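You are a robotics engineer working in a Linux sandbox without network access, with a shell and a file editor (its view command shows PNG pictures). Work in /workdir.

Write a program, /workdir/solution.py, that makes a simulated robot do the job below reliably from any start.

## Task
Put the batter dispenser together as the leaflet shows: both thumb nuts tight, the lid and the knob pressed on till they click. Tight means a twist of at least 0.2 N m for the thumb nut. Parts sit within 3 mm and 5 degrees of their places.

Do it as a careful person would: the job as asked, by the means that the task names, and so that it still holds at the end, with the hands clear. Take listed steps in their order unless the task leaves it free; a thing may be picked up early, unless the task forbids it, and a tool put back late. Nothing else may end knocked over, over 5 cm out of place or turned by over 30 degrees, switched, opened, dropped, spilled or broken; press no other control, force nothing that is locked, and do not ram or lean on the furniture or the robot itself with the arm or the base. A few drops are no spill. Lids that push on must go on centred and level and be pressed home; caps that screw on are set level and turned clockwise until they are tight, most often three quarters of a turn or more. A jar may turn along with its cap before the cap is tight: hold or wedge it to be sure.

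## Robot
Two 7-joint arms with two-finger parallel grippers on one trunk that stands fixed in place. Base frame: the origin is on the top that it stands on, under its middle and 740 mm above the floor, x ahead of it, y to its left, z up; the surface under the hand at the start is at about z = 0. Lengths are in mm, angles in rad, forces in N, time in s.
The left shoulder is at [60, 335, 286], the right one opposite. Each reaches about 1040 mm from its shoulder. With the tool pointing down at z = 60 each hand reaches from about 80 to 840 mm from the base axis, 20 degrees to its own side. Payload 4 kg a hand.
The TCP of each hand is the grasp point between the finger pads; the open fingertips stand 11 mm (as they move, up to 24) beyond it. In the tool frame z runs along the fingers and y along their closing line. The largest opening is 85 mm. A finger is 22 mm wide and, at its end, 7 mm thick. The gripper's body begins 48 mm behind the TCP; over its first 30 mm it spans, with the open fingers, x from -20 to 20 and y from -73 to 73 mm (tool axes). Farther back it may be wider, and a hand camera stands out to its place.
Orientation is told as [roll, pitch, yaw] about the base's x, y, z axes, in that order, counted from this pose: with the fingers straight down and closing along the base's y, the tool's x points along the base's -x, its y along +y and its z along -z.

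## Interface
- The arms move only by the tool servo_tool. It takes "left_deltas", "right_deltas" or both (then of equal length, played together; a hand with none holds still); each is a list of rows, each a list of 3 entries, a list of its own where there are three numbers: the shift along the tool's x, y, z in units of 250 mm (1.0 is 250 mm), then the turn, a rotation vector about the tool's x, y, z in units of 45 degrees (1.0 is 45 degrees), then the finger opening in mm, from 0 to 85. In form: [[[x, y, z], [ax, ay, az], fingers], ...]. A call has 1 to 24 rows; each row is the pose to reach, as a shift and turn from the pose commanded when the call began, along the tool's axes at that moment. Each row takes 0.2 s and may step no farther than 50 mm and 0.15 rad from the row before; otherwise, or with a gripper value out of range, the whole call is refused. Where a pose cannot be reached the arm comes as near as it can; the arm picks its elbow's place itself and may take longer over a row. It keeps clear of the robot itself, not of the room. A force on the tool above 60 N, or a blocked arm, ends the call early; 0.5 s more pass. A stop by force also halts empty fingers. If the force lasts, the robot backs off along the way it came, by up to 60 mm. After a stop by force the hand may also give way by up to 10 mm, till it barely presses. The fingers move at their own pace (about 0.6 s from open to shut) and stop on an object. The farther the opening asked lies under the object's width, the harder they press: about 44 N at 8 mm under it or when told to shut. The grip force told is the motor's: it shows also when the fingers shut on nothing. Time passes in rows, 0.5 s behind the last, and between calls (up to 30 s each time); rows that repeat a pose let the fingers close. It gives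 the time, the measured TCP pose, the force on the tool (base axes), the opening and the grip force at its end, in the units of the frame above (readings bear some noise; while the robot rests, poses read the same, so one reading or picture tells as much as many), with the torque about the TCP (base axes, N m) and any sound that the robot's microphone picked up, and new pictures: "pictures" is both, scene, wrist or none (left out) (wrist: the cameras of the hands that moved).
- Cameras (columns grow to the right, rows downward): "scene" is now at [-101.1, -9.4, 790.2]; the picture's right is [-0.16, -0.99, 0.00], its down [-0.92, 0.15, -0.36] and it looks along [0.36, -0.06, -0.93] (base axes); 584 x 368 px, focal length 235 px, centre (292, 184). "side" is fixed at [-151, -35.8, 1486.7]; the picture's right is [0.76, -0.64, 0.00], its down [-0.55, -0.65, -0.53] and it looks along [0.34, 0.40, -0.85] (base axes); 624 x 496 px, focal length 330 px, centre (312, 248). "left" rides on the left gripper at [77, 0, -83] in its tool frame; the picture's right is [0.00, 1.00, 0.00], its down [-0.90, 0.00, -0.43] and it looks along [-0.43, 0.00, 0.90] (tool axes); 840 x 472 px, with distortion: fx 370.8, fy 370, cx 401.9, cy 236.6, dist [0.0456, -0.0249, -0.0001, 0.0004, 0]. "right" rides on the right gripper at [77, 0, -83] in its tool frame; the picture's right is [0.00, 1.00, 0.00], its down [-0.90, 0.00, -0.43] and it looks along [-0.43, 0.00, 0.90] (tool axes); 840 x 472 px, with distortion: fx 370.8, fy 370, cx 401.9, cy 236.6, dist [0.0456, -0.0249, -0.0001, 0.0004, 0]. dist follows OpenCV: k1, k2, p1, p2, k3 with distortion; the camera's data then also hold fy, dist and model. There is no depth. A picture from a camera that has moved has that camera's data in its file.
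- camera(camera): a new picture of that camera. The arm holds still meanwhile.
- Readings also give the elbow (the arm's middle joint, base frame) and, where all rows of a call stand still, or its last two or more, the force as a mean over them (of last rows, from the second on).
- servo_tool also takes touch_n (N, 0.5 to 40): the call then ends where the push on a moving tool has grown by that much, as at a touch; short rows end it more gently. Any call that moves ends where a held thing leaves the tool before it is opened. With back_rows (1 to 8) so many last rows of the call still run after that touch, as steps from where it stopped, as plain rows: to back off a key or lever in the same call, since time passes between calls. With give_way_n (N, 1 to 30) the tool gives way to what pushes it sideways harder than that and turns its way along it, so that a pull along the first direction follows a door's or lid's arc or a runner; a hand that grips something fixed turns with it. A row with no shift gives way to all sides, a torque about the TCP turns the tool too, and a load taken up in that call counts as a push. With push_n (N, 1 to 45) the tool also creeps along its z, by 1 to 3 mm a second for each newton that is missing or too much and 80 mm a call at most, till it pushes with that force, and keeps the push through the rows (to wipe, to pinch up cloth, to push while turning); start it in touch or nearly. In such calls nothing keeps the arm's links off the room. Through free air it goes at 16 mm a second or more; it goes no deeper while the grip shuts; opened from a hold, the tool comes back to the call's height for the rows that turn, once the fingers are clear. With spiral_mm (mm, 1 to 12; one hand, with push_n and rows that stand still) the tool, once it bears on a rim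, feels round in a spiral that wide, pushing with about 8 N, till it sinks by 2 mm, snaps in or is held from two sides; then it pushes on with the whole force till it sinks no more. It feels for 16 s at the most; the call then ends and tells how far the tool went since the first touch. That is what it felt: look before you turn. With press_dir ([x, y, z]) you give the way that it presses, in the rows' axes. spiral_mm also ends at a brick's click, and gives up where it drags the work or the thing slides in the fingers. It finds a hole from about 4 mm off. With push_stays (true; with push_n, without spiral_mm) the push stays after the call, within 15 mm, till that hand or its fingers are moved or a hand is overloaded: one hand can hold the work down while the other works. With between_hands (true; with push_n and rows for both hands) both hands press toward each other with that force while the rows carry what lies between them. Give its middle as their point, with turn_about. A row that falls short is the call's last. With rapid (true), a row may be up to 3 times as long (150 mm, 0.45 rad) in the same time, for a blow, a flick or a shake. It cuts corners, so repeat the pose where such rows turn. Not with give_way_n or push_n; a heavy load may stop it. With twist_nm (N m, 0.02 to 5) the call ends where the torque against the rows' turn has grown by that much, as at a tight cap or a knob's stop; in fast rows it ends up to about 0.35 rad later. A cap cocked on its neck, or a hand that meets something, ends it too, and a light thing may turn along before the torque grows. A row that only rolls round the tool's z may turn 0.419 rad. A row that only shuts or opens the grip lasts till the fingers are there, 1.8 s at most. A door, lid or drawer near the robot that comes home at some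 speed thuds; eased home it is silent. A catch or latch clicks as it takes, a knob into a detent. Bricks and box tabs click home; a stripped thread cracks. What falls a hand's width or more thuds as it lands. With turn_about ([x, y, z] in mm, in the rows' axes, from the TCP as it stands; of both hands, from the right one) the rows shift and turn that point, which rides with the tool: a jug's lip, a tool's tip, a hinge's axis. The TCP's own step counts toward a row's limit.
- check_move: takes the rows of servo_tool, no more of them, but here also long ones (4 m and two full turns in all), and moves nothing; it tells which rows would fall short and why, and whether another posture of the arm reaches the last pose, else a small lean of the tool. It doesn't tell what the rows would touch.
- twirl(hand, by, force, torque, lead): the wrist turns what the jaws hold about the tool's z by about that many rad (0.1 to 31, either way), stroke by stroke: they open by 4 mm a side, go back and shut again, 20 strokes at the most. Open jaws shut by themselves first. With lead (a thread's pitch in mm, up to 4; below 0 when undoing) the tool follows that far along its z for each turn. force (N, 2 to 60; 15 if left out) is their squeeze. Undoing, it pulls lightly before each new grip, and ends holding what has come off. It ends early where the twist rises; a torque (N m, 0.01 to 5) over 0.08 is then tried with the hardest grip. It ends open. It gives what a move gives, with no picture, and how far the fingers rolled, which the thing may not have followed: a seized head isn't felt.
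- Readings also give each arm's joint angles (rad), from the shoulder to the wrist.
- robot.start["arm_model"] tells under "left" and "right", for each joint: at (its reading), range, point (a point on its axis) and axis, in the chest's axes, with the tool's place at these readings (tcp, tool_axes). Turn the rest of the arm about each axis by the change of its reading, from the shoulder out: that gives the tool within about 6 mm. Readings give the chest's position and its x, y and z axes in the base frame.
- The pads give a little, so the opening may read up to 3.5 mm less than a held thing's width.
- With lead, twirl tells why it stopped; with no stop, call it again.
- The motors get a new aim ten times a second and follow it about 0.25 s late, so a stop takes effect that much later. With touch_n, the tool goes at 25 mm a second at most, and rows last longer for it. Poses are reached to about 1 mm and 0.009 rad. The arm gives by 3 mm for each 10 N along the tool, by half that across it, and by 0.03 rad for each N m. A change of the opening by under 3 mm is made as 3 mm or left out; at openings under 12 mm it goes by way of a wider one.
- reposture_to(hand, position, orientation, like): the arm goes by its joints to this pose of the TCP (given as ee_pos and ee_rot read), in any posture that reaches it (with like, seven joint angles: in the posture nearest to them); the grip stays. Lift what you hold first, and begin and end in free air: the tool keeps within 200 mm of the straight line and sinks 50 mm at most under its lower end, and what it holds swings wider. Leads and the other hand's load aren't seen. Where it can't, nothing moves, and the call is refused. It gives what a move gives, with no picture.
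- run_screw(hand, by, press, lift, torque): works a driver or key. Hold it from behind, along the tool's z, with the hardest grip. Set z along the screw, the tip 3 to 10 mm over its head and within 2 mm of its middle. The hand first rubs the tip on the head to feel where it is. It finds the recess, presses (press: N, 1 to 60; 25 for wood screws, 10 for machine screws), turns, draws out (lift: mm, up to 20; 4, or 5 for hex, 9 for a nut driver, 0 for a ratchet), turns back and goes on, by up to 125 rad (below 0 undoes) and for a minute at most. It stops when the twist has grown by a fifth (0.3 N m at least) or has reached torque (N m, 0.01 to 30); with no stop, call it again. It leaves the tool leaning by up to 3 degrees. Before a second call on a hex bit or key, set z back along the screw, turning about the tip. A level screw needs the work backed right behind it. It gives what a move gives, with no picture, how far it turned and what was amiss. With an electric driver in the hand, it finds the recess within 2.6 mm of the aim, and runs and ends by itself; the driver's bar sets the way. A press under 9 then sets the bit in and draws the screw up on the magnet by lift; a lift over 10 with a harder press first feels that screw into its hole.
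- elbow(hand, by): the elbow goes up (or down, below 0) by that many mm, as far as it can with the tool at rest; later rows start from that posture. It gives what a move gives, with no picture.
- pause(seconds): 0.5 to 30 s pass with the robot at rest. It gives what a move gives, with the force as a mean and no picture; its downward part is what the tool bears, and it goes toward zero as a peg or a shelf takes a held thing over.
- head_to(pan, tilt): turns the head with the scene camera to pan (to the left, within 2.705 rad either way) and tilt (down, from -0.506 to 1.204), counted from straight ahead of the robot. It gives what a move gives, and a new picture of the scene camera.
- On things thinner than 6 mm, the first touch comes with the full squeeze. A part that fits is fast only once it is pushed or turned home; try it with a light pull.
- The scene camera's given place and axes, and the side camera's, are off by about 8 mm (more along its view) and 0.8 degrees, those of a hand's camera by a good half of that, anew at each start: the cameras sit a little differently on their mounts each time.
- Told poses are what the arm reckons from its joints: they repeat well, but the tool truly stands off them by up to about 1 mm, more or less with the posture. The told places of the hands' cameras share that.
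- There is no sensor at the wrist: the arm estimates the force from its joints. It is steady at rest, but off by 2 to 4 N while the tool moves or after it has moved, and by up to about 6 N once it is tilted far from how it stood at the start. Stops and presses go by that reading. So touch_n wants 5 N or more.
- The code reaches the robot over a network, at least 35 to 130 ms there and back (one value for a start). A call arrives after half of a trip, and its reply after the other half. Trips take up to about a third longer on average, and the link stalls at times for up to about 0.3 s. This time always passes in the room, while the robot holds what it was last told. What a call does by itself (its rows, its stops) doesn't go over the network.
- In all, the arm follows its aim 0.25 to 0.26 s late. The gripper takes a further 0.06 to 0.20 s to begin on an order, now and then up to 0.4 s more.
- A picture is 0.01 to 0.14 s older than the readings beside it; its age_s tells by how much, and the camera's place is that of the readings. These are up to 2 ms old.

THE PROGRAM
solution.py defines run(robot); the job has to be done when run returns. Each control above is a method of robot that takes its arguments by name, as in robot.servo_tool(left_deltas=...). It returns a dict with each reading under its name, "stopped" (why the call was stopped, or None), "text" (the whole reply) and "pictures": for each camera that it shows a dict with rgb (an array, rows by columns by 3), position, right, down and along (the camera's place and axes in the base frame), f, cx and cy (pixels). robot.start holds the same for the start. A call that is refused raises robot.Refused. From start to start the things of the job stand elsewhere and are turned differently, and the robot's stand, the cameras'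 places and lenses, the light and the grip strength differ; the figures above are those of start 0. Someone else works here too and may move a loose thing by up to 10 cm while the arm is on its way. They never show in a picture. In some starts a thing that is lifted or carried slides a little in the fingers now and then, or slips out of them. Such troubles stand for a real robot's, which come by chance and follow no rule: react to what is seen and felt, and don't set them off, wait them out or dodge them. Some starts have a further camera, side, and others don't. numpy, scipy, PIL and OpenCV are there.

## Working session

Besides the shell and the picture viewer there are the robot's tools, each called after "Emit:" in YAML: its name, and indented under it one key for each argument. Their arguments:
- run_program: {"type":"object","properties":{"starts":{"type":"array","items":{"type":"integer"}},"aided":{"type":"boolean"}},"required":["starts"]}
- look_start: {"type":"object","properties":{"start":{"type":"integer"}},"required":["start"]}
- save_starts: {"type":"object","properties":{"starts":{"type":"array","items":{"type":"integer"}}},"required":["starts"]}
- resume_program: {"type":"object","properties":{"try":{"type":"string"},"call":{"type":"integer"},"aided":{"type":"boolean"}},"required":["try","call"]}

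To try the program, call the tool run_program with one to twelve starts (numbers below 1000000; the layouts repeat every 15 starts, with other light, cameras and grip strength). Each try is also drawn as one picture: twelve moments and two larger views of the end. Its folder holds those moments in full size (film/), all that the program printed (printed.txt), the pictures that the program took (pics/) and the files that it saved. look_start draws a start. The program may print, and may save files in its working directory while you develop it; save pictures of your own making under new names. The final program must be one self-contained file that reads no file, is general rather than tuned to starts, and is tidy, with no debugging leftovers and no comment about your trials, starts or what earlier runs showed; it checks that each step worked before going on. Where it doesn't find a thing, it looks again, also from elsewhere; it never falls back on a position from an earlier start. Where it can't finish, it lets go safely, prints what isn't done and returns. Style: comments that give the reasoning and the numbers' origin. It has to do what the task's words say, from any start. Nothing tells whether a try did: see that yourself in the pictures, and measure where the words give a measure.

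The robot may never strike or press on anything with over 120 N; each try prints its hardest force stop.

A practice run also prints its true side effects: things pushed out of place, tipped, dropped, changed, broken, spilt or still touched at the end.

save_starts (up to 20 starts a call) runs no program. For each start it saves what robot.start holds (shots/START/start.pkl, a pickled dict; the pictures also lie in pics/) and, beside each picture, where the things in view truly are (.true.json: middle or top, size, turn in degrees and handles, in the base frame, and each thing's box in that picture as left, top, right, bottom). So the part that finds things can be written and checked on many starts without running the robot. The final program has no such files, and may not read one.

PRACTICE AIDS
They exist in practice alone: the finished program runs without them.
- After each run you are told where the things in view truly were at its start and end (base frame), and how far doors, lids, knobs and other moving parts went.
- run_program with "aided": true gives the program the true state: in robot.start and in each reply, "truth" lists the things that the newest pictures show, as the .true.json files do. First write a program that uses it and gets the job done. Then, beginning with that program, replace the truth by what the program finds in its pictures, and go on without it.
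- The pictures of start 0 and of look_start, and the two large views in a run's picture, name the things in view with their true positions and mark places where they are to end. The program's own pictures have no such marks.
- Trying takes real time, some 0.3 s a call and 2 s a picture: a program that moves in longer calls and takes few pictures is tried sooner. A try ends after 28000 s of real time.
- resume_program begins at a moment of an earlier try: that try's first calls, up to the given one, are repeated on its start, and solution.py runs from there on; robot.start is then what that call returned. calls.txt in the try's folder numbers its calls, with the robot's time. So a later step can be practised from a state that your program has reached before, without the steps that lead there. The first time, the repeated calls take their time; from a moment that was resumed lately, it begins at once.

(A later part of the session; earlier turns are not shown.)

```bash
cd /workdir && ls && ls runs | tail -15 && wc -l src/*.py && cat dev/d.sh && cat dev/main.py && cat dev/build.sh
```

```text
dev
pics
runs
shots
solution.py
src
start0
058_start164
059_start160
060_start160
061_start160
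062_start160
063_start160
064_start160
065_start156
066_start154
067_start144
068_start143
069_start143
070_start144
071_start148
072_start141
   121 src/00_head.py
   160 src/10_solids.py
    70 src/15_shapes.py
   167 src/20_arm.py
   143 src/30_view.py
   202 src/35_fit.py
   249 src/40_find.py
   222 src/45_plan.py
   198 src/50_bench.py
   296 src/55_hands.py
   373 src/60_job.py
    14 src/70_run.py
  2215 total
# last N runs' diag, terse
cd /workdir; for d in $(ls -d runs/* | tail -${1:-1}); do echo "#### $d"; grep -v "identify\| find " $d/diag.txt | cut -c1-200; done
RESUME=None; SKIP=()
def versus(thing):
    T=[t for t in REC.truth if TRUE_NAMES.get(t['name'])==thing.name]
    if not T: return ''
    t=min(T,key=lambda t:np.linalg.norm(thing.middle-t['centre']))
    return 'err %s%s'%(np.round(thing.middle-t['centre'],1),' truetilt %s'%t['tilt'] if t['tilt'] else '')
_fit=fit
def fit(thing,views,others,spread,frame=None):
    before=thing.pose; m=thing.middle; s=_fit(thing,views,others,spread,frame); f=sys._getframe(1); caller=f.f_code.co_name
    if caller=='fit_either': fit.last=fit.last[-1:]+[s]
    elif caller not in('judge','identify','<lambda>'): report(caller,thing,views,'%.2f'%s,before,m,frame)
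    return s
fit.last=[]
def report(caller,thing,views,s,before,m,frame):
    axes=frame.R if frame else np.eye(3)
    diag('   [%d] %s %s x%d sup %s moved %s %s at %s %s %s'%(REC.n,caller,thing.name,len(views),s,np.round((thing.middle-m)@axes,1),np.round(np.degrees(rotvec_of(thing.pose.R@before.R.T))@axes,1),np.round(thing.pose.p,1),'tilt %.1f'%np.degrees(thing.pose.tilt) if thing.pose.tilt>.01 else '',versus(thing)))
_either=fit_either
def fit_either(thing,views,others,a,b,frame=None):
    before=thing.pose; m=thing.middle; s=_either(thing,views,others,a,b,frame)
    report(sys._getframe(1).f_code.co_name,thing,views,'%.2f/%.2f'%tuple(fit.last),before,m,frame); return s
_find=find
def find(t,*a,**k):
    o=_find(t,*a,**k); diag('   [%d] find'%REC.n,t.name,*['%.2f %s t%d |'%(s,np.round(x.middle),np.degrees(x.pose.tilt)) for s,x in o[:2]],a[5].name if len(a)>5 else ''); return o
def traced(cls,name,after=None):
    f=getattr(cls,name)
    def g(self,*a,**k):
        REC.tag=name
        try: o=f(self,*a,**k)
        except Trouble as e: diag('   [%d] %s raised %s: %s'%(REC.n,name,type(e).__name__,e)); raise
        if after: after(self,o,*a)
        return o
    setattr(cls,name,g)
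traced(Job,'take',lambda s,o,part,plan:diag('   [%d] took'%REC.n,part.name,plan.arm.side,'lean',round(np.degrees(np.pi-plan.hold.tilt)),'gap',plan.arm.gap))
traced(Job,'tune_camera',lambda s,o,arm:diag('   mount',arm.side,np.round(arm.mount[:3],2),np.round(arm.mount[3:]*1000,1)))
traced(Job,'take_stock',lambda s,o:[diag('   mount',a.side,np.round(a.mount[:3],2),np.round(a.mount[3:]*1000,1)) for a in s.arms])
traced(Job,'set_in',lambda s,o,step,arm:diag('   [%d] set in, over seat by'%REC.n,np.round(s.seat_of(step).inner(arm.load.pose.p),1)))
for n in('tighten','press','check_seated','hunt','recover'): traced(Job,n)
_do=Job.do
def do(self,step):
    diag('== step',STEPS.index(step),step.part,'call',REC.n,'t',round(REC.last['t']),'real',round(time.time()-T0))
    if not any(a.load for a in self.arms): pickle.dump((STEPS.index(step),state_of(self)),open('ck_%d.pkl'%REC.n,'wb'))
    return _do(self,step)
Job.do=do
def run(robot):
    global REC,T0
    REC=Recorder(robot); T0=time.time(); np.set_printoptions(suppress=True,precision=2,linewidth=200)
    job=REC.job=Job(REC); first=0
    try:
        if RESUME:
            first,st,REC.n=RESUME; restore(job,st)
        else:
            job.open_up(); job.take_stock()
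        for step in STEPS[first:]:
            if step.part not in SKIP: job.persevere(step)
        job.travel(job.busy,job.parking(job.busy))
        print('ALL DONE')
    except Exception as e:
        diag(traceback.format_exc()); print('FAILED after',len(job.built),repr(e))
    import resource; print('real',round(time.time()-T0),'cpu',round(time.process_time()),'MB',resource.getrusage(0).ru_maxrss//1024); REC.save()
_route=route
def route(arm,goal,things,lowest):
    try: return _route(arm,goal,things,lowest)
    except Trouble:
        diag('   [%d] NOROUTE'%REC.n,arm.side,np.round(arm.joints,2),'goal',np.round(goal.p),arm.posture(goal),'rooms',room(arm,arm.joints,things),room(arm,arm.posture(goal),things))
        pickle.dump(dict(state=state_of(REC.job),side=arm.side,joints=arm.joints,gap=arm.gap,goal=(goal.p,goal.R),lowest=lowest,carry=arm.load and (arm.carry.p,arm.carry.R)),open('noroute_%d.pkl'%REC.n,'wb')); raise
cd /workdir; cat src/*.py "$@" > solution.py; python -c "import ast;ast.parse(open('solution.py').read())"
```

```bash
cd /workdir && cat runs/069_start143/printed.txt | cut -c1-200 | tail -40; grep -v "identify\| find \|slide rod" runs/069_start143/diag.txt | cut -c1-170 | tail -120
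```

```text
rod: it left the fingers; trying again
rod: it left the fingers; trying again
rod: the hopper isn't where it was; trying again
rod: the left arm was stopped on its way; trying again
rod: the rod has just been moved; trying again
rod: the rod has just been moved; trying again
rod: it left the fingers; trying again
FAILED after 9 Shifted("the hopper isn't where it was")
real 1259 cpu 776 MB 818
== step 9 rod call 400 t 1157 real 0
   [403] confirm rod x2 sup 0.79/0.79 moved [-0.  -0.1  0.1] [0. 0. 0.] at [334.4 -34.6   0.1]  err [0.4 0.4 0.1]
   [404] take rod x1 sup 0.75 moved [-0.   0.2  0.1] [0. 0. 0.] at [334.4 -34.4   0.2]  err [0.4 0.6 0.2]
   [404] confirm rod x3 sup 0.77/0.77 moved [0.  0.  0.1] [0. 0. 0.] at [334.4 -34.6   0.2]  err [0.4 0.4 0.2]
   [409] took rod left lean 0 gap 7.2
   [411] FORCED DROP rod bottom 46 [ 9. 41.  0.]
== step 9 rod call 414 t 1177 real 11
   [420] hunted rod [411.  46.   7.] tilt 86 err [-0.3  1.  -1.1] truetilt 87
   [426] confirm rod x2 sup 0.58/0.57 moved [ 0.5 -1.   0.9] [-0.   0.   0.2] at [345.8  15.3   2.8] tilt 86.0 err [ 0.2  0.  -0.2] truetilt 87
   [427] take rod x1 sup 0.57 moved [-0.2 -0.3 -1.6] [0. 0. 0.] at [345.6  14.9   1.9] tilt 86.0 err [ 0.  -0.3 -1.2] truetilt 87
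   [427] confirm rod x3 sup 0.56/0.56 moved [ 0.1 -0.1 -0.4] [-0. -0.  0.] at [345.9  15.2   3.1] tilt 86.0 err [ 0.3 -0.   0.1] truetilt 87
   [432] took rod left lean 46 gap 7.2
   [434] set_in raised Slipped: it left the fingers
== step 9 rod call 436 t 1248 real 69
   [442] hunted rod [418.  50.   7.] tilt 86 err [-0.9  0.2 -0.7] truetilt 87
   [448] confirm rod x2 sup 0.57/0.58 moved [ 0.7 -0.5  0.9] [-0.   0.   0.3] at [353.8  19.3   3.1] tilt 85.9 err [-0.2 -0.3  0.3] truetilt 87
   [449] take rod x1 sup 0.60 moved [-0.3 -0.2 -1.6] [0. 0. 0.] at [353.5  19.1   1.9] tilt 85.9 err [-0.4 -0.4 -1. ] truetilt 87
   [449] confirm rod x3 sup 0.57/0.57 moved [ 0.  -0.  -0.2] [-0. -0. -0.] at [353.8  19.3   3.3] tilt 85.9 err [-0.2 -0.3  0.4] truetilt 87
   [452] took rod left lean 46 gap 6.8
   [458] check_load rod x1 sup 0.77/0.78 moved [ 0.3  0.1 -0. ] [ 0.1 -0.1  0. ] at [430.2 215.9 229. ]  err [-0.6 -0.1  0. ] truetilt 1
   [459] check_load rod x1 sup 0.78/0.81 moved [ 0.4 -0.  -0.1] [ 0.  -0.2 -0. ] at [341.3 224.7 228.4]  err [ 0.  -0.7 -0.6] truetilt 1
   [459] sight_base hopper x2 sup 0.00 moved [0. 0. 0.] [0. 0. 0.] at [384.5 204.3 104. ]  err [-0.5  0.3  0. ]
   [459] set_in raised Shifted: the hopper isn't where it was
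   [464] check_load rod x1 sup 0.48/0.64 moved [  0.4  -0.3 -15.6] [-0.  -4.8  0.4] at [570.2 400.9  42. ] tilt 81.9 err [ -0.4  -0.4 -14.8] truetilt 88
   [464] check_load rod x1 sup 0.65 moved [  0.1  -0.4 -13.9] [-0.  -2.7  0.3] at [570.  401.5  46.4] tilt 84.1 err [ -0.5  -0.2 -13.1] truetilt 88
== step 9 rod call 472 t 1366 real 165
   [558] NOTE stopped (left hand): the force on the tool passed its limit at 65 N (the readings are from after the stop) | z 288.9 F [-0.3, 1.3, 5.6] M [-0.05, 0.08, 0.04
   [558] hunt raised Blocked: the left arm was stopped on its way
== step 9 rod call 560 t 1752 real 542
   [668] hunted rod [594. 332.   7.] tilt 92 err [-0.  -2.9 -0.7] truetilt 87
   [678] confirm rod x2 sup 0.42/0.36 moved [-0.2  0.4 -0.4] [-0.   0.   1.8] at [572.3 401.1   9.8] tilt 92.3 err [-0.2 -2.5 -1.1] truetilt 87
   [679] take rod x1 sup 0.31 moved [ 1.3  0.4 -0.2] [0. 0. 0.] at [573.5 401.5  11.1] tilt 92.3 err [ 1.1 -2.1  0.2] truetilt 87
   [679] take raised Trouble: the rod has just been moved
== step 9 rod call 681 t 2291 real 1036
   [684] confirm rod x2 sup 0.40/0.39 moved [ 0.   0.1 -1. ] [-0.  -0.   0.1] at [572.1 401.2  10.3] tilt 92.3 err [-0.2 -2.4 -0.6] truetilt 87
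   [685] take rod x1 sup 0.30 moved [ 1.   0.5 -0.3] [0. 0. 0.] at [573.2 401.7  11. ] tilt 92.3 err [ 0.9 -1.9  0. ] truetilt 87
   [685] take raised Trouble: the rod has just been moved
== step 9 rod call 687 t 2304 real 1049
   [690] confirm rod x2 sup 0.36/0.49 moved [-0.6  2.2 -1. ] [-4.4 -1.4  1.4] at [569.8 402.9   4.6] tilt 87.7 err [-0.8 -0.2 -0.6] truetilt 87
   [691] take rod x1 sup 0.41 moved [ 0.3 -0.9  0.2] [0. 0. 0.] at [570.1 401.9   5.1] tilt 87.7 err [-0.5 -1.1 -0. ] truetilt 87
   [691] confirm rod x3 sup 0.46/0.45 moved [-0.1  0.3 -0.2] [ 0.  0. -0.] at [569.7 403.2   4.7] tilt 87.7 err [-0.9  0.1 -0.5] truetilt 87
   [696] took rod left lean 90 gap 6.8
   [699] check_load rod x1 sup 0.42/0.61 moved [ 2.5 -0.1 -6.9] [-0.  -8.7  0. ] at [717.  449.7  45.4] tilt 77.9 err [-0.9 -0.9 -6.6] truetilt 86
   [712] hunted rod [669. 405.   8.] tilt 91 err [ 0.8  0.6 -0.4] truetilt 87
   [717] confirm rod x2 sup 0.41/0.58 moved [0.4 0.1 1.1] [-1.7  2.   1.6] at [722.4 453.1   6.1] tilt 88.0 err [1.2 0.7 0.7] truetilt 87
   [718] take rod x1 sup 0.55 moved [-0.1 -0.1 -0.1] [0. 0. 0.] at [722.3 453.    6. ] tilt 88.0 err [1.1 0.5 0.5] truetilt 87
   [718] confirm rod x3 sup 0.57/0.56 moved [ 0. -0.  0.] [0. 0. 0.] at [722.4 453.1   6.2] tilt 88.0 err [1.2 0.6 0.7] truetilt 87
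   [724] took rod left lean 90 gap 6.8
   [727] check_load rod x1 sup 0.36/0.61 moved [ 3.6 -0.  -8.1] [-0.  -9.1 -0. ] at [716.7 448.3  43.8] tilt 77.5 err [-1.3 -1.  -6.6] truetilt 85
   [727] check_load rod x1 sup 0.62 moved [  0.4  -0.  -10.3] [-0.  -2.9 -0. ] at [720.  451.3  49.3] tilt 83.7 err [ 1.   1.1 -8.8] truetilt 85
   [738] hunted rod [667. 403.   9.] tilt 93 err [ 0.5 -0.1  0.9] truetilt 87
   [743] confirm rod x2 sup 0.36/0.35 moved [-0.3  0.2 -0.1] [ 0.  -0.   3.8] at [719.1 451.8  12.8] tilt 93.2 err [0.3 0.1 0.8] truetilt 87
   [744] take rod x1 sup 0.39 moved [ 0.7  1.  -0.4] [0. 0. 0.] at [719.8 452.8  12.3] tilt 93.2 err [0.9 1.1 0.4] truetilt 87
   [744] confirm rod x3 sup 0.40/0.46 moved [0.1 0.  0.2] [ 0.   0.  -1.6] at [720.5 450.4  13. ] tilt 93.2 err [0.3 0.1 1. ] truetilt 87
   [750] took rod left lean 90 gap 6.8
   [752] NOTE stopped (left hand): the held thing left the tool | z 63.0 F [-1.2, 0.9, 1.1] M [-0.22, 0.02, 0.0] gap 0.0
== step 9 rod call 754 t 2490 real 1190
   [760] hunted rod [681. 386.   7.] tilt 89 err [ 0.4  1.1 -0.8] truetilt 87
   [765] confirm rod x2 sup 0.44/0.47 moved [-3.1 -3.2  0.9] [ 0.  -0.   1.9] at [727.4 435.6   7.5] tilt 89.5 err [-2.7 -2.1  0.1] truetilt 87
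   [769] take rod x1 sup 0.35 moved [ 0.   0.3 -0.3] [0. 0. 0.] at [727.4 436.    7.2] tilt 89.5 err [-2.6 -1.8 -0.2] truetilt 87
   [769] confirm rod x3 sup 0.42/0.45 moved [0.  0.1 0.1] [0.  0.  0.2] at [727.2 435.9   7.6] tilt 89.5 err [-2.6 -2.   0.2] truetilt 87
   [774] took rod left lean 46 gap 7.2
   [779] check_load rod x1 sup 0.65/0.71 moved [-0.2  0.3 -1.1] [0.2 0.1 0. ] at [412.7 165.8 227.9]  err [0.5 1.  2.9] truetilt 4
   [780] check_load rod x1 sup 0.60/0.73 moved [ 0.2  0.  -3.5] [-0.  -0.5  0. ] at [339.5 217.7 224.7]  err [ 0.5  1.  -0.3] truetilt 3
   [780] sight_base hopper x2 sup 0.00 moved [0. 0. 0.] [0. 0. 0.] at [384.6 204.4 104. ]  err [-0.4  0.4 -0. ]
   [780] set_in raised Shifted: the hopper isn't where it was
Traceback (most recent call last):
  File "solution.py", line 2313, in run
    if step.part not in SKIP: job.persevere(step)
                              ~~~~~~~~~~~~~^^^^^^
  File "solution.py", line 2192, in persevere
    raise trouble
  File "solution.py", line 2187, in persevere
    return self.do(step)
           ~~~~~~~^^^^^^
  File "solution.py", line 2301, in do
    return _do(self,step)
  File "solution.py", line 2140, in do
    part = self.put_in(step)
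  File "solution.py", line 2127, in put_in
    self.set_in(step, arm)
    ~~~~~~~~~~~^^^^^^^^^^^
  File "solution.py", line 2287, in g
    try: o=f(self,*a,**k)
           ~^^^^^^^^^^^^^
  File "solution.py", line 2015, in set_in
    base = self.sight_base(step, views)
  File "solution.py", line 1990, in sight_base
    raise Shifted(f"the {base.name} isn't where it was")
<run_path>.Shifted: the hopper isn't where it was
```

```bash
cd /workdir && cat src/60_job.py src/70_run.py
```

```text
# ---------------------------------------------------------------- the job

class Step(NamedTuple):
    """One picture of the leaflet. Heights are of the part's bottom over the base's bottom."""
    part: str
    base: str  # the thing by which the part is lined up
    seat: float  # where it comes to rest
    entry: float  # where it can first touch what is built
    slack: float = 2.0  # how far over its seat it may stand when merely set in
    x: float = 0.0
    drop: float = 0.0  # how far over its seat it is let go
    lean: float = 0.6  # the most that the tool may lean (rad)


STEPS = (
    Step("tray", "stand", 15.7, 18.5),
    Step("grid", "tray", 4, 18),
    Step("bridge", "stand", 78, 94.6),
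    # A nut stands on the first turn of its thread, 7.5 mm over the bridge.
    *[Step("nut", "bridge", 8, 16.6, slack=9, x=x, lean=0.0) for x in (-STUD_X, STUD_X)],
    Step("nozzle", "bridge", -18, 8, lean=1.3),
    # The finger inside the ring has to stop short of the spigot's tip.
    Step("ring", "nozzle", 36, 60, drop=21.5),
    Step("hopper", "nozzle", 44, 60),
    Step("strainer", "hopper", 50, 100),
    # Once they are well on their way, the rod and the spring slide home by themselves.
    Step("rod", "hopper", 2, 78, slack=8, lean=0.8),
    Step("spring", "rod", 81.3, 144, slack=20, lean=1.3),
    # The lid and the knob stand on their catches. The lid meets the rod before the hopper.
    Step("lid", "hopper", 93, 146, slack=5),
    Step("knob", "lid", 41, 53, slack=5),
)
FASTENED = ("nut", "lid", "knob")
NUT_TWIST = 0.3  # N m: half as much again as the 0.2 that counts as tight
THREAD_PITCH = 1.25  # mm: a nut sinks 7.5 mm in six turns
# Where else to try when a part stands on the rim of its seat, in mm along the hand's x and y.
# The closest fits leave 0.5 mm of play, and the pictures tell x less well than y.
FEELERS = ((0, 0), (0.7, 0), (-0.7, 0), (0.35, 0.6), (-0.35, -0.6), (-0.35, 0.6), (0.35, -0.6),
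           (1.4, 0), (-1.4, 0), (0, 1.3), (0, -1.3), (2.2, 0), (-2.2, 0))


class Shifted(Trouble):
    """What is built doesn't stand where it did."""


class Job(Handler):
    """Builds the dispenser, one step of the leaflet after the other."""

    def __init__(self, robot):
        super().__init__(robot)
        self.built = []
        self.fast = False  # whether the present step's part has come tight or clicked

    def seat_of(self, step, height=None):
        base = self.named(step.base)[0]
        return base.pose * at(step.x, 0, step.seat if height is None else height)

    def goal_of(self, step):
        """Where the hand has to bring the part."""
        return self.seat_of(step).raised(step.drop)

    def clear_height(self, step):
        """The height, counted as in the step, at which a part passes over all that is built."""
        top = max(thing.top for thing in self.built + self.named("stand"))
        return top + 25 - self.named(step.base)[0].pose.p[2]

    def in_seat(self, step, part, slack):
        """Whether the part is within the job's 3 mm and 5 degrees of its seat, or slack over it."""
        off = self.seat_of(step).inverse() * part.pose
        askew = max(off.tilt, abs(wrap(off.yaw, np.pi)) if part.name in OBLONG else 0)
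        # Fastening may shift the base by a few mm; the stud or rod keeps the part centred on it.
        aside = 7 if part.name in FASTENED else 3
        return np.hypot(*off.p[:2]) < aside and -3 < off.p[2] < slack and askew < np.radians(5)

    # -------- fetching

    def plan_to_seat(self, part, step):
        return self.plan(part, self.goal_of(step), self.clear_height(step) - step.seat, step.lean)

    def plan_halfway(self, part, step, rests, count):
        """A plan and a spot, out of so many, to set the part down so that the next grip takes it
        to its seat, or, if it is laid on its side, at least stands it up. None if there is none."""
        start = part.pose
        # Near the table the hand can swing through no more than a right angle. Squat parts may
        # be let go 0.25 rad short of their rest, which is well inside their tipping angle.
        for rest, cant in product(rests, (0, 0.25) if part.name in ("nut", "knob") else (0,)):
            ways = []
            for spot in self.free_spots(part, rest)[:3 * count:3]:
                release = spot.turned(-cant * spot.R[:, 0])
                release = release.raised(-part.placed(release).bottom)
                if plan := self.plan(part, release, 60):
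                    ways.append((plan, release, spot))
            for plan, release, spot in sorted(ways, key=lambda way: way[0].sweep):
                part.pose = spot
                onward = (self.plan_to_seat(part, step) or rest.tilt > LYING > rests[0].tilt
                          and self.plan_halfway(part, step, rests[:1], 3))
                part.pose = start
                if onward:
                    return plan, release

    def bring_nearer(self, part, step):
        """Move a part that no grip takes straight to its seat."""
        rests = [rest for rest in rests_of(part.name) if rest.tilt < min(part.pose.tilt + 0.1, 2.2)]
        if part.name == "rod" or part.name == "nozzle" and part.pose.tilt > LYING:
            # Their feet are too narrow to stand them up.
            rests = rests[1:] or rests_of(part.name)[1:2]
        way = self.plan_halfway(part, step, rests, 12)
        if not way:
            self.forget(part)
            raise Trouble(f"no grip reaches the {part.name}")
        plan, spot = way
        self.take(part, plan)
        self.rise_clear(plan.arm)
        self.put_down(plan.arm, spot)
        if spot.tilt > 0.1:
            self.forget(part)  # it may settle or roll

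    def locate(self, step):
        """The loose part for the step. One that got lost over its seat is first sought there."""
        seated = Thing(step.part, self.seat_of(step))

        def loose():
            return [thing for thing in self.named(step.part) if thing.loose]

        def over_seat(point):
            return np.hypot(*(point - seated.middle)[:2]) < 30

        known = self.named(step.part)
        missing = len(known) < sum(other.part == step.part for other in STEPS)
        if (missing and step.part in self.lost and over_seat(self.lost[step.part])
                and not any(over_seat(thing.middle) for thing in known)):
            support = fit_either(seated, self.close_views(seated), self.others(),
                                 (2, 2, 4, 0, 0, 0), (5, 5, 20, 0.25, 0.25, 0.05))
            if if_sure([(support, seated)]):
                self.things.append(seated)
        if not loose():
            self.hunt(step.part)
        return min(loose(), key=lambda thing: np.linalg.norm(thing.pose.p - self.seat_of(step).p))

    def fetch(self, step):
        """Get the step's part into a hand that can set it in."""
        for _ in range(6):
            part = self.locate(step)
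            plan = self.plan_to_seat(part, step)
            if plan:
                if plan.arm not in self.tuned:
                    self.tune_camera(plan.arm)
                return self.take(part, plan)
            self.bring_nearer(part, step)
        raise Trouble(f"no grip takes the {step.part} to its seat")

    # -------- setting in

    def sight_base(self, step, views):
        """The base's pose as these views show it. Its level place is kept for later steps."""
        base = self.named(step.base)[0]
        twin = copy(base)
        spin, tilt = 0.03 * (base.name in OBLONG), 0.02 * (base.name == "rod")
        if fit(twin, views, self.others(base), (4, 4, 0.5, tilt, tilt, spin)) < LIKELY:
            raise Shifted(f"the {base.name} isn't where it was")
        base.pose = Pose((*twin.pose.p[:2], base.pose.p[2]), twin.pose.R)
        return twin.pose

    def set_in(self, step, arm):
        """Lower the held part into its seat, lined up by the pictures and checked by the depth."""
        part, clear = arm.load, self.clear_height(step)
        base = self.named(step.base)[0].pose
        # The grip was planned with room to spare, and the fingers are drawn on the thick side.
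        facing = self.facing(arm, self.goal_of(step), clear - step.seat, -2)
        if not facing:
            raise Trouble(f"the hand has no room to set the {part.name} in")

        def tool_at(height, feeler=(0, 0)):
            pose = base * at(step.x, 0, height) * facing
            return arm.tool_for(pose.shifted(about_z(arm.tool.yaw) @ (*feeler, 0)))

        def has_room():
            joints = arm.posture(tool_at(step.seat + step.drop))
            return room(arm, joints, self.obstacles(arm), GRIPS[part.name].width + RELEASE) > -3

        def height():
            return base.inner(part.pose.p)[2]

        views = self.look_round(arm, tool_at(clear), self.named(step.base)[0])
        base = self.sight_base(step, views)
        if np.pi - tool_at(clear).tilt > step.lean + 0.05 or not has_room():
            raise Trouble(f"the {part.name} has swivelled in the fingers")
        self.approach(arm, tool_at(clear))
        arm.settle_at(tool_at(clear), within=1.5)
        arm.settle_at(tool_at(step.entry + 5), within=1.5, step=5, touch_n=GUARD)
        view = arm.view_from(arm.tool)
        self.check_load(arm, view)
        base = self.sight_base(step, views + [view])
        rim, feeler, untried = step.entry, FEELERS[0], list(FEELERS[1:])
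        if step.drop:
            arm.settle_at(tool_at(rim + 3))
            return arm.settle_at(tool_at(step.seat + step.drop), within=0.4)
        while True:
            arm.settle_at(tool_at(rim + 3, feeler))
            if not arm.line_to(tool_at(rim - 4, feeler), step=1.5, touch_n=TOUCH)["stopped"]:
                if part.name == "spring":  # it may have given way on the rod's tip unfelt
                    self.check_load(arm, arm.view_from(arm.tool))
                arm.line_to(tool_at(step.seat - 3, feeler), step=3, touch_n=TOUCH)
            if height() < step.seat + step.slack:
                return
            if height() < rim - 5:  # past one rim and on the next
                untried = [offset for offset in FEELERS if offset != feeler]
            if not untried:
                raise Trouble(f"the {part.name} doesn't go in")
            rim = height()
            arm.line_to(arm.tool.raised(3))
            self.check_load(arm, arm.view_from(arm.tool))
            feeler = untried.pop(0)

    def tighten(self, step, arm):
        """Run the nut down its stud till the twist tells that it is tight."""
        nut, start, roll, arm.load = arm.load, arm.tool, arm.joints[6], None
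        # A call makes 2.6 turns, and six bring the nut home.
        for _ in range(4):
            arm.read(self.robot.twirl(hand=arm.side, by=31.0, force=15, torque=NUT_TWIST,
                                      lead=THREAD_PITCH))
            if arm.stopped:
                break
        tight, arm.asked = "torque asked" in (arm.stopped or ""), arm.gap
        self.fast |= tight
        nut.pose = self.seat_of(step, step.seat if tight else step.seat + 4)
        self.rise_clear(arm)
        # The strokes wind the wrist up, at times by over half a turn: unwind it in two halves.
        wound = arm.mirror * (arm.joints[6] - roll)
        wound += wrap(start.yaw - arm.tool.yaw - wound)
        arm.line_to(arm.tool.turned(UP * wound / 2))
        arm.line_to(Pose(arm.tool.p, start.R))
        if not tight:
            raise Trouble("the nut didn't come tight")

    def press(self, step, arm):
        """Push the held part down, harder each time, till it clicks; catches take at 13 to 18 N.
        It is let go in any case, as lifting a part that has caught would lift the hopper too."""
        part, arm.load = arm.load, None
        part.pose = at(*self.seat_of(step).p, part.pose.yaw)
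        home = arm.tool_for(part.pose)
        for force in (20, 28, 36):
            arm.line_to(arm.tool.raised(-14), step=1.5, touch_n=force)
            # Under the push the arm gives way sideways, and takes the hopper along in its play.
            arm.line_to(home.raised(arm.tool.p[2] + 0.5 - home.p[2]))
            self.fast |= arm.clicked
            if self.fast:
                break
        arm.jaws(round(GRIPS[part.name].width + RELEASE))
        self.rise_clear(arm)
        if not self.fast:
            raise Trouble(f"the {part.name} didn't click")

    def push_ring_home(self, step, arm):
        """Push down the ring, which may wedge askew, with fingers that just pass the spigot."""
        gap = 30
        arm.jaws(gap)

        def tool_at(height, yaw):
            return Pose(self.seat_of(step, height + 8 + finger_reach(gap)).p, tool_axes(yaw))

        yaw = arm.tool.yaw
        self.approach(arm, tool_at(step.entry + 20, yaw))
        arm.line_to(tool_at(step.entry + 20, yaw))
        for _ in range(3):
            arm.settle_at(tool_at(step.entry + 4, yaw), within=0.5)
            arm.line_to(tool_at(step.seat - 2, yaw), step=2, touch_n=GUARD)
            if arm.tool.p[2] < tool_at(step.seat + 2, yaw).p[2]:
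                break
            # Push on its other two sides, turning the wrist toward its mid range.
            arm.line_to(tool_at(step.entry + 4, yaw), step=8)
            yaw += np.pi / 2 * np.sign(arm.joints[6] * arm.mirror)
        arm.jaws(48)
        self.rise_clear(arm)

    def check_seated(self, step, part, arm):
        """See that the part stands in its seat, and count it as built if so."""
        seat = self.seat_of(step)
        part.pose = at(*seat.p, part.pose.yaw)
        views = self.look_round(arm, Pose(arm.tool.p + UP * 10, tool_axes(arm.tool.yaw)), part)
        self.confirm(part, views, 3)
        if not self.in_seat(step, part, 3):
            raise Trouble(f"the {part.name} isn't seated")
        part.pose = at(*part.pose.p[:2], seat.p[2], part.pose.yaw)
        part.loose = False
        self.built.append(part)

    def put_in(self, step):
        """Fetch the part, bring it to its seat, fasten it if it needs that, and let go."""
        self.fetch(step)
        arm, part = self.busy, self.busy.load
        arm.clicked = False
        attached = self.fast and apart(part.pose, self.seat_of(step)) < 15
        if not (attached or self.in_seat(step, part, step.slack)):
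            self.rise_clear(arm)
            self.carry_over(arm)
            self.set_in(step, arm)
        if part.name == "nut":
            self.tighten(step, arm)
        elif part.name in FASTENED:
            self.press(step, arm)
        else:
            self.let_go(arm)
        return part

    def do(self, step):
        part = self.locate(step)
        # A ring that is already round the spigot only needs pushing.
        if part.name != "ring" or apart(part.pose, self.seat_of(step)) > 8:
            part = self.put_in(step)
        if part.name == "ring":
            self.push_ring_home(step, self.busy)
        self.check_seated(step, part, self.busy)

    # -------- trouble

    def find_stand_again(self):
        """Look for the stand with all that is built on it, and note where they are now."""
        members = self.named("stand") + self.built
        old, area = members[0].pose, disc(members[0].pose.p, 130)
        whole = if_sure(find(Thing("stand", shape=joined(members)), [Pose()], self.survey(area),
                             self.table, area, self.others(*members)), LIKELY)
        if not whole:
            raise Trouble("the stand isn't to be found")
        # Its two ends are alike, so it is taken to have turned the least.
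        motion = at(*whole.pose.p, old.yaw + wrap(whole.pose.yaw - old.yaw, np.pi)) * old.inverse()
        for thing in members:
            thing.pose = motion * thing.pose

    def recover(self, step, trouble):
        """After trouble, get the hand empty and clear, so that the step can begin anew."""
        arm, part = self.busy, self.busy.load
        if isinstance(trouble, Slipped):
            arm.load = None
            if apart(part.pose, self.seat_of(step)) < 4:
                part.pose = at(*self.seat_of(step).p, part.pose.yaw)
            else:
                self.forget(part)
        if not arm.load:
            arm.jaws(min(max(round(arm.gap + RELEASE), 30), 85))
        self.rise_clear(arm)
        if arm.load:
            self.put_down(arm)
            if len(rests_of(part.name)) > 1:
                self.forget(part)  # it may have toppled
        if isinstance(trouble, Shifted):
            self.find_stand_again()

    def persevere(self, step):
        """Do the step, beginning anew after each trouble."""
        trouble, self.fast = None, False
        for _ in range(8):
            try:
                if trouble:
                    print(f"{step.part}: {trouble}; trying again")
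                    self.recover(step, trouble)
                return self.do(step)
            except Trouble as error:
                if isinstance(error, Blocked) and isinstance(trouble, Blocked):
                    raise  # whatever is in the way, it isn't run into again and again
                trouble = error
        raise trouble

    def withdraw(self):
        """Leave the work with empty hands. Where no way is found, the hand stays where it is."""
        with suppress(Trouble, self.robot.Refused):
            if self.busy and self.busy.load:
                self.recover(None, None)
        with suppress(Trouble, self.robot.Refused):
            if self.busy:
                self.travel(self.busy, self.parking(self.busy))


def run(robot):
    job = Job(robot)
    try:
        job.open_up()
        job.take_stock()
        for step in STEPS:
            job.persevere(step)
        print("The dispenser is put together.")
    except (Trouble, Stuck, robot.Refused) as reason:
        left = ", ".join(step.part for step in STEPS[len(job.built):])
        print(f"Stopped, because {reason}. Not built in: {left}.")
    job.withdraw()
```

```bash
cd /workdir && cat src/55_hands.py
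```

```text
# ---------------------------------------------------------------- handling loose parts

TOUCH = 7.0  # N: safely above the 4 N by which the force reading errs in motion
GUARD = 12.0  # N: ends a move on which nothing should be met
# Level tops on which a dropped part can come to lie: their length, width and height.
FLOORS = {"stand": (208, 128, 15.7), "grid": (100, 48, 14), "bridge": (200, 54, 8),
          "block": (140, 60, 30), "lid": (90, 90, 11), "leaflet": (420, 193, 3)}
# Ways in which the rod may be propped up: its tilt and the height of its lower tip.
PROPS = ((1.35, 3), (1.1, 3), (1.8, 36), (1.57, 19), (1.57, 34))


class Handler(Bench):
    """Picks parts up, puts them down and finds them again."""

    def __init__(self, robot):
        super().__init__(robot)
        self.lost = {}  # where each part that went missing was last known
        self.load_view = None  # the last view of the part that is being carried

    @lru_cache(maxsize=1000)
    def turn_to_take(self, arm, part, pose, hold, opening):
        return best_turn(arm, part.name, pose, hold, opening, self.obstacles(arm, part), 70)

    def plan(self, part, goal, rise, most_lean=np.pi):
        """The best way to carry the part to goal, coming down on that by rise; None if none."""
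        grip, best = GRIPS[part.name], (-np.inf, None)
        # What counts against a lean is how far it takes the tool from the vertical at both ends.
        # Fingers that pass the part by only 4 mm a side are for tight spots.
        tilts = np.round([part.pose.tilt, goal.tilt], 2)
        ways = [(7 * np.abs(lean - tilts).sum() + 12 * (opening < grip.opening), lean, opening)
                for lean, opening in product(grip.leans, (grip.opening, grip.width + 8))
                if lean <= most_lean and np.abs(lean - tilts).max() < 1.35]
        for price, lean, opening in sorted(ways):
            if best[0] > 25 - price:
                break
            for (hold, cost), arm in product(holds_on(part.name, lean, *tilts), self.arms):
                take, spin = self.turn_to_take(arm, part, part.pose, hold, opening)
                if take < 0:
                    continue
                put, facing = best_turn(arm, part.name, goal, hold, grip.width + RELEASE,
                                        self.obstacles(arm, part), rise)
                # Room at the part counts most, as the neighbours' places are less sure.
                score = min(take, 12) + 0.3 * (take + put) - price - cost + 2 * (arm is self.busy)
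                if put >= 0 and score > best[0]:
                    sweep = np.abs(arm.posture(part.pose * at(yaw=spin) * hold)
                                   - arm.posture(goal * at(yaw=facing) * hold)).sum()
                    best = (score, Plan(arm, hold, spin, opening, sweep))
        return best[1]

    def facing(self, arm, goal, rise, least):
        """The turn about its own axis with which the load is best set down at goal; None if
        none leaves the hand the least room."""
        gap = GRIPS[arm.load.name].width + RELEASE
        score, spin = best_turn(arm, arm.load.name, goal, arm.carry.inverse(), gap,
                                self.obstacles(arm), rise, least)
        return at(yaw=spin) if score >= 0 else None

    def free_spots(self, part, rest=Pose()):
        """Bare spots on the table where the part might rest, the nearest and roomiest first."""
        cells = grid_of(*[np.arange(low, high, 25.0)
                          for low, high in zip(self.table.min(0), self.table.max(0))], [0.0])
        # The golden angle spreads the headings.
        spots = [at(*cell, 2.4 * index) * rest for index, cell in enumerate(cells)]
        corners = part.shape.corners
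        axis = np.linspace(0, UP * corners[:, 2].max(), 4)
        points = np.vstack([spot.outer(axis) for spot in spots]) * (1, 1, 0) + 5 * UP
        berth = np.hypot(*corners[:, :2].T).max() + 30
        free = inside(self.table, points) > berth + 20
        cramp = np.zeros(len(points))
        for thing in self.others(part) + [BODY]:
            distance = thing.distance(points[free])
            if thing.top > 70:  # the whole hand has to get by these
                cramp[free] = np.maximum(cramp[free], berth + 90 - distance)
            free[free] = distance > berth
        costs = [apart(spot, part.pose) for spot in spots] + 3 * cramp.reshape(-1, 4).max(1)
        return [spots[k] for k in np.argsort(costs) if free.reshape(-1, 4)[k].all()]

    def forget(self, thing):
        self.lost[thing.name] = thing.middle
        self.things.remove(thing)

    def confirm(self, part, views, reach):
        """Fit a part that is taken to lie within reach (mm) of its known pose."""
        twin, others, far = copy(part), self.others(part), max(reach, 6)
        alone = is_alone(part, others)
        spin, tilt = 0 if is_round(part.name, part.pose) else 0.01, 0.04 if alone else 0.2
        support = fit_either(twin, views, others, (reach, reach, 0.7, 0, 0, spin * reach),
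                             (far, far, far, tilt, tilt, 2 * spin * far))
        if not if_sure([(support, twin)], LIKELY):
            self.forget(part)
            raise Trouble(f"the {part.name} isn't where it was")
        # The arm knows the table's height to a millimetre, which is better than the views do.
        part.pose = twin.pose.raised(np.clip(twin.bottom, 0, 1 if alone else None) - twin.bottom)

    def check_load(self, arm, view):
        """Measure how the part sits in the fingers. A sliding one sinks and swivels on the pads."""
        pads = Pose(arm.tool.outer((0, 0, finger_reach(arm.gap) - 8)), about_z(arm.tool.yaw))
        twin, earlier, self.load_view = copy(arm.load), self.load_view, view
        likely, possible = (0.3, 0.2, 1, 0.003, 0.005, 0.004), (1.5, 0.6, 22, 0.015, 0.22, 0.01)
        if twin.name == "spring":
            # Its outline is too vague to tell a swivel, but that changes its coils' pattern.
            likely, possible = (0, 0, 1, 0, 0, 0), (0, 0, 22, 0, 0, 0)
            if earlier and likeness(twin, view, earlier) < 0.4:
                raise Trouble("the spring has moved in the fingers")
        support = fit_either(twin, [view], [], likely, possible, pads)
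        if support < LIKELY:
            raise Trouble(f"the {twin.name} doesn't sit in the fingers as it should")
        if np.linalg.norm(twin.middle - arm.load.middle) > 8:
            # The wide search may have passed a small slide by and ended on the background.
            nearer = copy(arm.load)
            if fit(nearer, [view], [], 0.4 * np.array(possible), pads) > support:
                twin = nearer
        arm.load.pose = twin.pose
        arm.hold(arm.load)

    def look_round(self, arm, tool, thing):
        """Views of the thing from either side of the pose, past the fingers and their load.
        Two sides also tell the height of what they show."""
        obstacles, views = self.obstacles(arm), []
        nearer = 1 if tool.inner(arm.tool.p)[1] > 0 else -1
        for side in (nearer, -nearer):
            best = (0.0, tool)
            for back, across, rise in grid_of((-20, 15, 50), (45, 75, 105), (0, 35, 70)):
                pose = tool.shifted(about_z(tool.yaw) @ (back, side * across, rise))
                # Near views measure best, but tight spots are worth only half as much.
                worth = self.outlook(arm, pose, thing) * (1 - (rise + across) / 350)
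                clear = room(arm, arm.posture(pose), obstacles) if worth > best[0] else 0
                worth *= 1 - 0.5 * ramp(clear, 25, 10)
                if worth > best[0] and clear > (22 if arm.load else 10):
                    best = (worth, pose)
            views.append(self.look(arm, best[1]))
            if arm.load:
                self.check_load(arm, views[-1])
        return views

    def take(self, part, plan):
        """Close the fingers on the part, after a last look that it is still there."""
        arm, grip = plan.arm, GRIPS[part.name]
        part.pose = part.pose * at(yaw=plan.spin)

        def tool_at(height):
            tool = part.pose * plan.hold
            return tool.shifted(height * way_off(part.pose, tool))

        # From this height over its grip the fingers pass over the part.
        hover = max(part.top + 15 - tool_at(0).outer((0, 0, 24))[2], 35)
        self.use(arm)
        arm.jaws(round(plan.opening))
        before, views = part.pose, self.look_round(arm, tool_at(hover + 30), part)
        self.confirm(part, views, 8)
        if np.linalg.norm(part.pose.p - before.p) > 10 or abs(part.pose.tilt - before.tilt) > 0.1:
            raise Trouble(f"the {part.name} lies otherwise than planned for")
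        views.append(self.look(arm, tool_at(hover)))
        if fit(copy(part), views[-1:], self.others(part), (1, 1, 1, 0, 0, 0)) < LIKELY:
            raise Trouble(f"the {part.name} has just been moved")
        self.confirm(part, views, 1.5)
        arm.settle_at(tool_at(hover), within=1.0)
        arm.settle_at(tool_at(0), step=5, touch_n=GUARD)
        arm.jaws(grip.ask)
        if abs(arm.gap - grip.width) > 3 or arm.squeeze < 1:
            self.forget(part)
            raise Trouble(f"the fingers missed the {part.name}")
        # The fingers have drawn the part into their middle and squared it up.
        part.pose, self.load_view = arm.tool * plan.hold.inverse(), None
        arm.hold(part)

    def rise_clear(self, arm):
        """Go straight up till the fingers and their load are over whatever stands round them."""
        low = min([arm.tool.outer((0, 0, 24))[2] - 8] + ([arm.load.bottom] if arm.load else []))
        column = np.linspace(arm.tool.p * (1, 1, 0), arm.tool.p, 30)
        top = max([0] + [thing.top for thing in self.others()
                         if thing.name != "leaflet" and thing.distance(column).min() < 45])
        arm.line_to(arm.tool.raised(max(top + 15 - low, 32 - low, 10)), step=8)

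    def low_way(self, arm):
        """Stops that take the load low over the table to a spot nearer the stand; None if none."""
        part, stand = arm.load, self.named("stand")[0].pose
        things, own = self.others() + [TABLE], self.own_parts(arm)
        # Parts may lie so near the robot's own columns that the hand starts with little room.
        tight = min(15, room(arm, arm.joints, own) - 2)
        spots = sorted(self.free_spots(part),
                       key=lambda spot: 2 * apart(spot, stand) + apart(spot, part.pose))
        spots = [spot.p for spot in spots[::3] if apart(spot, stand) < apart(part.pose, stand) - 50]
        for rise, spot in product((0, 30, 60), spots):
            start = arm.tool.raised(rise)
            swing = heading(spot - arm.shoulder) - heading(part.pose.p - arm.shoulder)
            end = start.turned(UP * swing, part.pose.p).shifted((spot - part.pose.p) * (1, 1, 0))
            stops = [arm.posture(start), arm.posture(end)]
            if (min(room(arm, joints, things) for joints in stops) > 18
                    and way_is_clear(arm, *stops, things, 18)
                    and way_is_clear(arm, *stops, own, tight)):
                return stops

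    def carry_over(self, arm):
        """Bring the load beside the stand while it is still low, so that it can't fall far."""
        while stops := self.low_way(arm):
            arm.follow(stops)

    def let_go(self, arm):
        part, arm.load = arm.load, None
        arm.jaws(round(GRIPS[part.name].width + RELEASE))
        self.rise_clear(arm)

    def put_down(self, arm, spot=None):
        """Set the load down on the spot, or on any free one that leaves the hand room."""
        part = arm.load
        rests = rests_of(part.name)[::-1 if part.name == "rod" else 1]  # it would topple
        anywhere = (spot for rest in rests for spot in self.free_spots(part, rest))
        for place in [spot] if spot else anywhere:
            facing = self.facing(arm, place, 60, 0 if spot else 8)
            if facing:
                place = place * facing
                self.travel(arm, arm.tool_for(place.raised(60)))
                with suppress(Trouble):  # it has to go down even if it can't be measured
                    self.check_load(arm, arm.view_from(arm.tool))
                arm.settle_at(arm.tool_for(place.raised(30)), within=1.0)
                arm.line_to(arm.tool_for(place.raised(-1)), step=3, touch_n=TOUCH)
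                self.let_go(arm)
                part.pose = place
                return
        raise Trouble(f"no room to put the {part.name} down")

    def guesses(self, name, views, area, search=find):
        """Where in area the part may lie, any way up, on the table or on something flat."""
        # A falling rod sweeps the light spring aside, so it may lie where that has stood.
        swept = self.named("spring") if name == "rod" else []
        others, rests = self.others(*swept), rests_of(name)
        # The rod is long enough to lie across other things, or with one end on them.
        propped = [Pose(UP * height, turn((tilt, 0, 0))) for tilt, height in PROPS if name == "rod"]
        found = search(Thing(name), rests + propped, views, self.table, area, others)
        for floor in others:
            if floor.name in FLOORS:
                length, width, height = FLOORS[floor.name]
                top = floor.pose.outer(Box(length, width, 0, height).corners()[:4])
                size, common = cv2.intersectConvexConvex(np.float32(top[:, :2]), np.float32(area))
                if size > 100:
                    found += search(Thing(name), [rest.raised(top[0, 2]) for rest in rests], views,
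                                    self.table, common[:, 0], others, floor)
        return surest_first(found)

    def close_views(self, thing):
        """Close views of the thing, by the arm and from the side that can best get there."""
        options = []
        for arm in self.arms:
            obstacles, way = self.obstacles(arm), heading(thing.middle - arm.shoulder) + np.pi
            for roll, rise, lean in grid_of((0, -1.5, 1.5), (70, 140, 210, 280), (0, 0.5)):
                tool = Pose((*thing.middle[:2], thing.top), tool_axes(way + roll, lean))
                tool = Pose(tool.outer((0, 0, -rise)), tool.R)
                if room(arm, arm.posture(tool), obstacles) > 15:
                    worth = self.outlook(arm, tool, thing) * (1 - rise / 400 - lean / 4)
                    options.append((worth + 0.1 * (arm is self.busy), arm, tool))
        if not options:
            return []
        _, arm, tool = max(options, key=lambda option: option[0])
        self.use(arm)
        return self.look_round(arm, tool, thing)

    def hunt(self, name):
        """Find a part that has been dropped or moved: near its last place, then anywhere.

        What the views from above suggest is believed only after a close look.
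        """
        near, views, tried, found = self.lost.get(name, self.named("stand")[0].middle), [], [], []
        # Less proof is needed for the parts that have a colour to themselves.
        first, last = (SURE, LIKELY) if COLOURS[name] in ("teal", "red") else (CERTAIN, SURE)
        for twist, area, least in ((0.0, disc(near, 180), first), (0.15, disc(near, 320), first),
                                   (0.07, widened(self.table), first),
                                   (0.22, disc(near, 200), last)):
            views += self.survey(area, twist)
            if name in ("rod", "bridge") and self.find_with_holder(name, views, area):
                return
            looks = 3
            for sure, guess in self.guesses(name, views, area):
                if if_sure(found, least) or not looks or sure < 0.12:
                    break
                if all(np.linalg.norm(guess.middle - spot) > 20 for spot in tried):
                    looks -= 1
                    tried.append(guess.middle)
                    close = self.close_views(guess)
                    found += self.guesses(name, close, disc(guess.middle, 25), identify)
            if part := if_sure(found, least):
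                return self.things.append(part)
        raise Stuck(f"the {name} isn't to be found")

    def find_with_holder(self, name, views, area):
        """Look for the rod in its block or the bridge on its rest, which may have moved too."""
        holders = self.named("block" if name == "rod" else "rest")
        self.things = [thing for thing in self.things if thing not in holders]
        if name == "rod" and not self.discover("block", views, area):
            self.things += holders
        found = self.discover(name, views, area)
        if name == "bridge" and not found:
            self.things += holders
        return found
```

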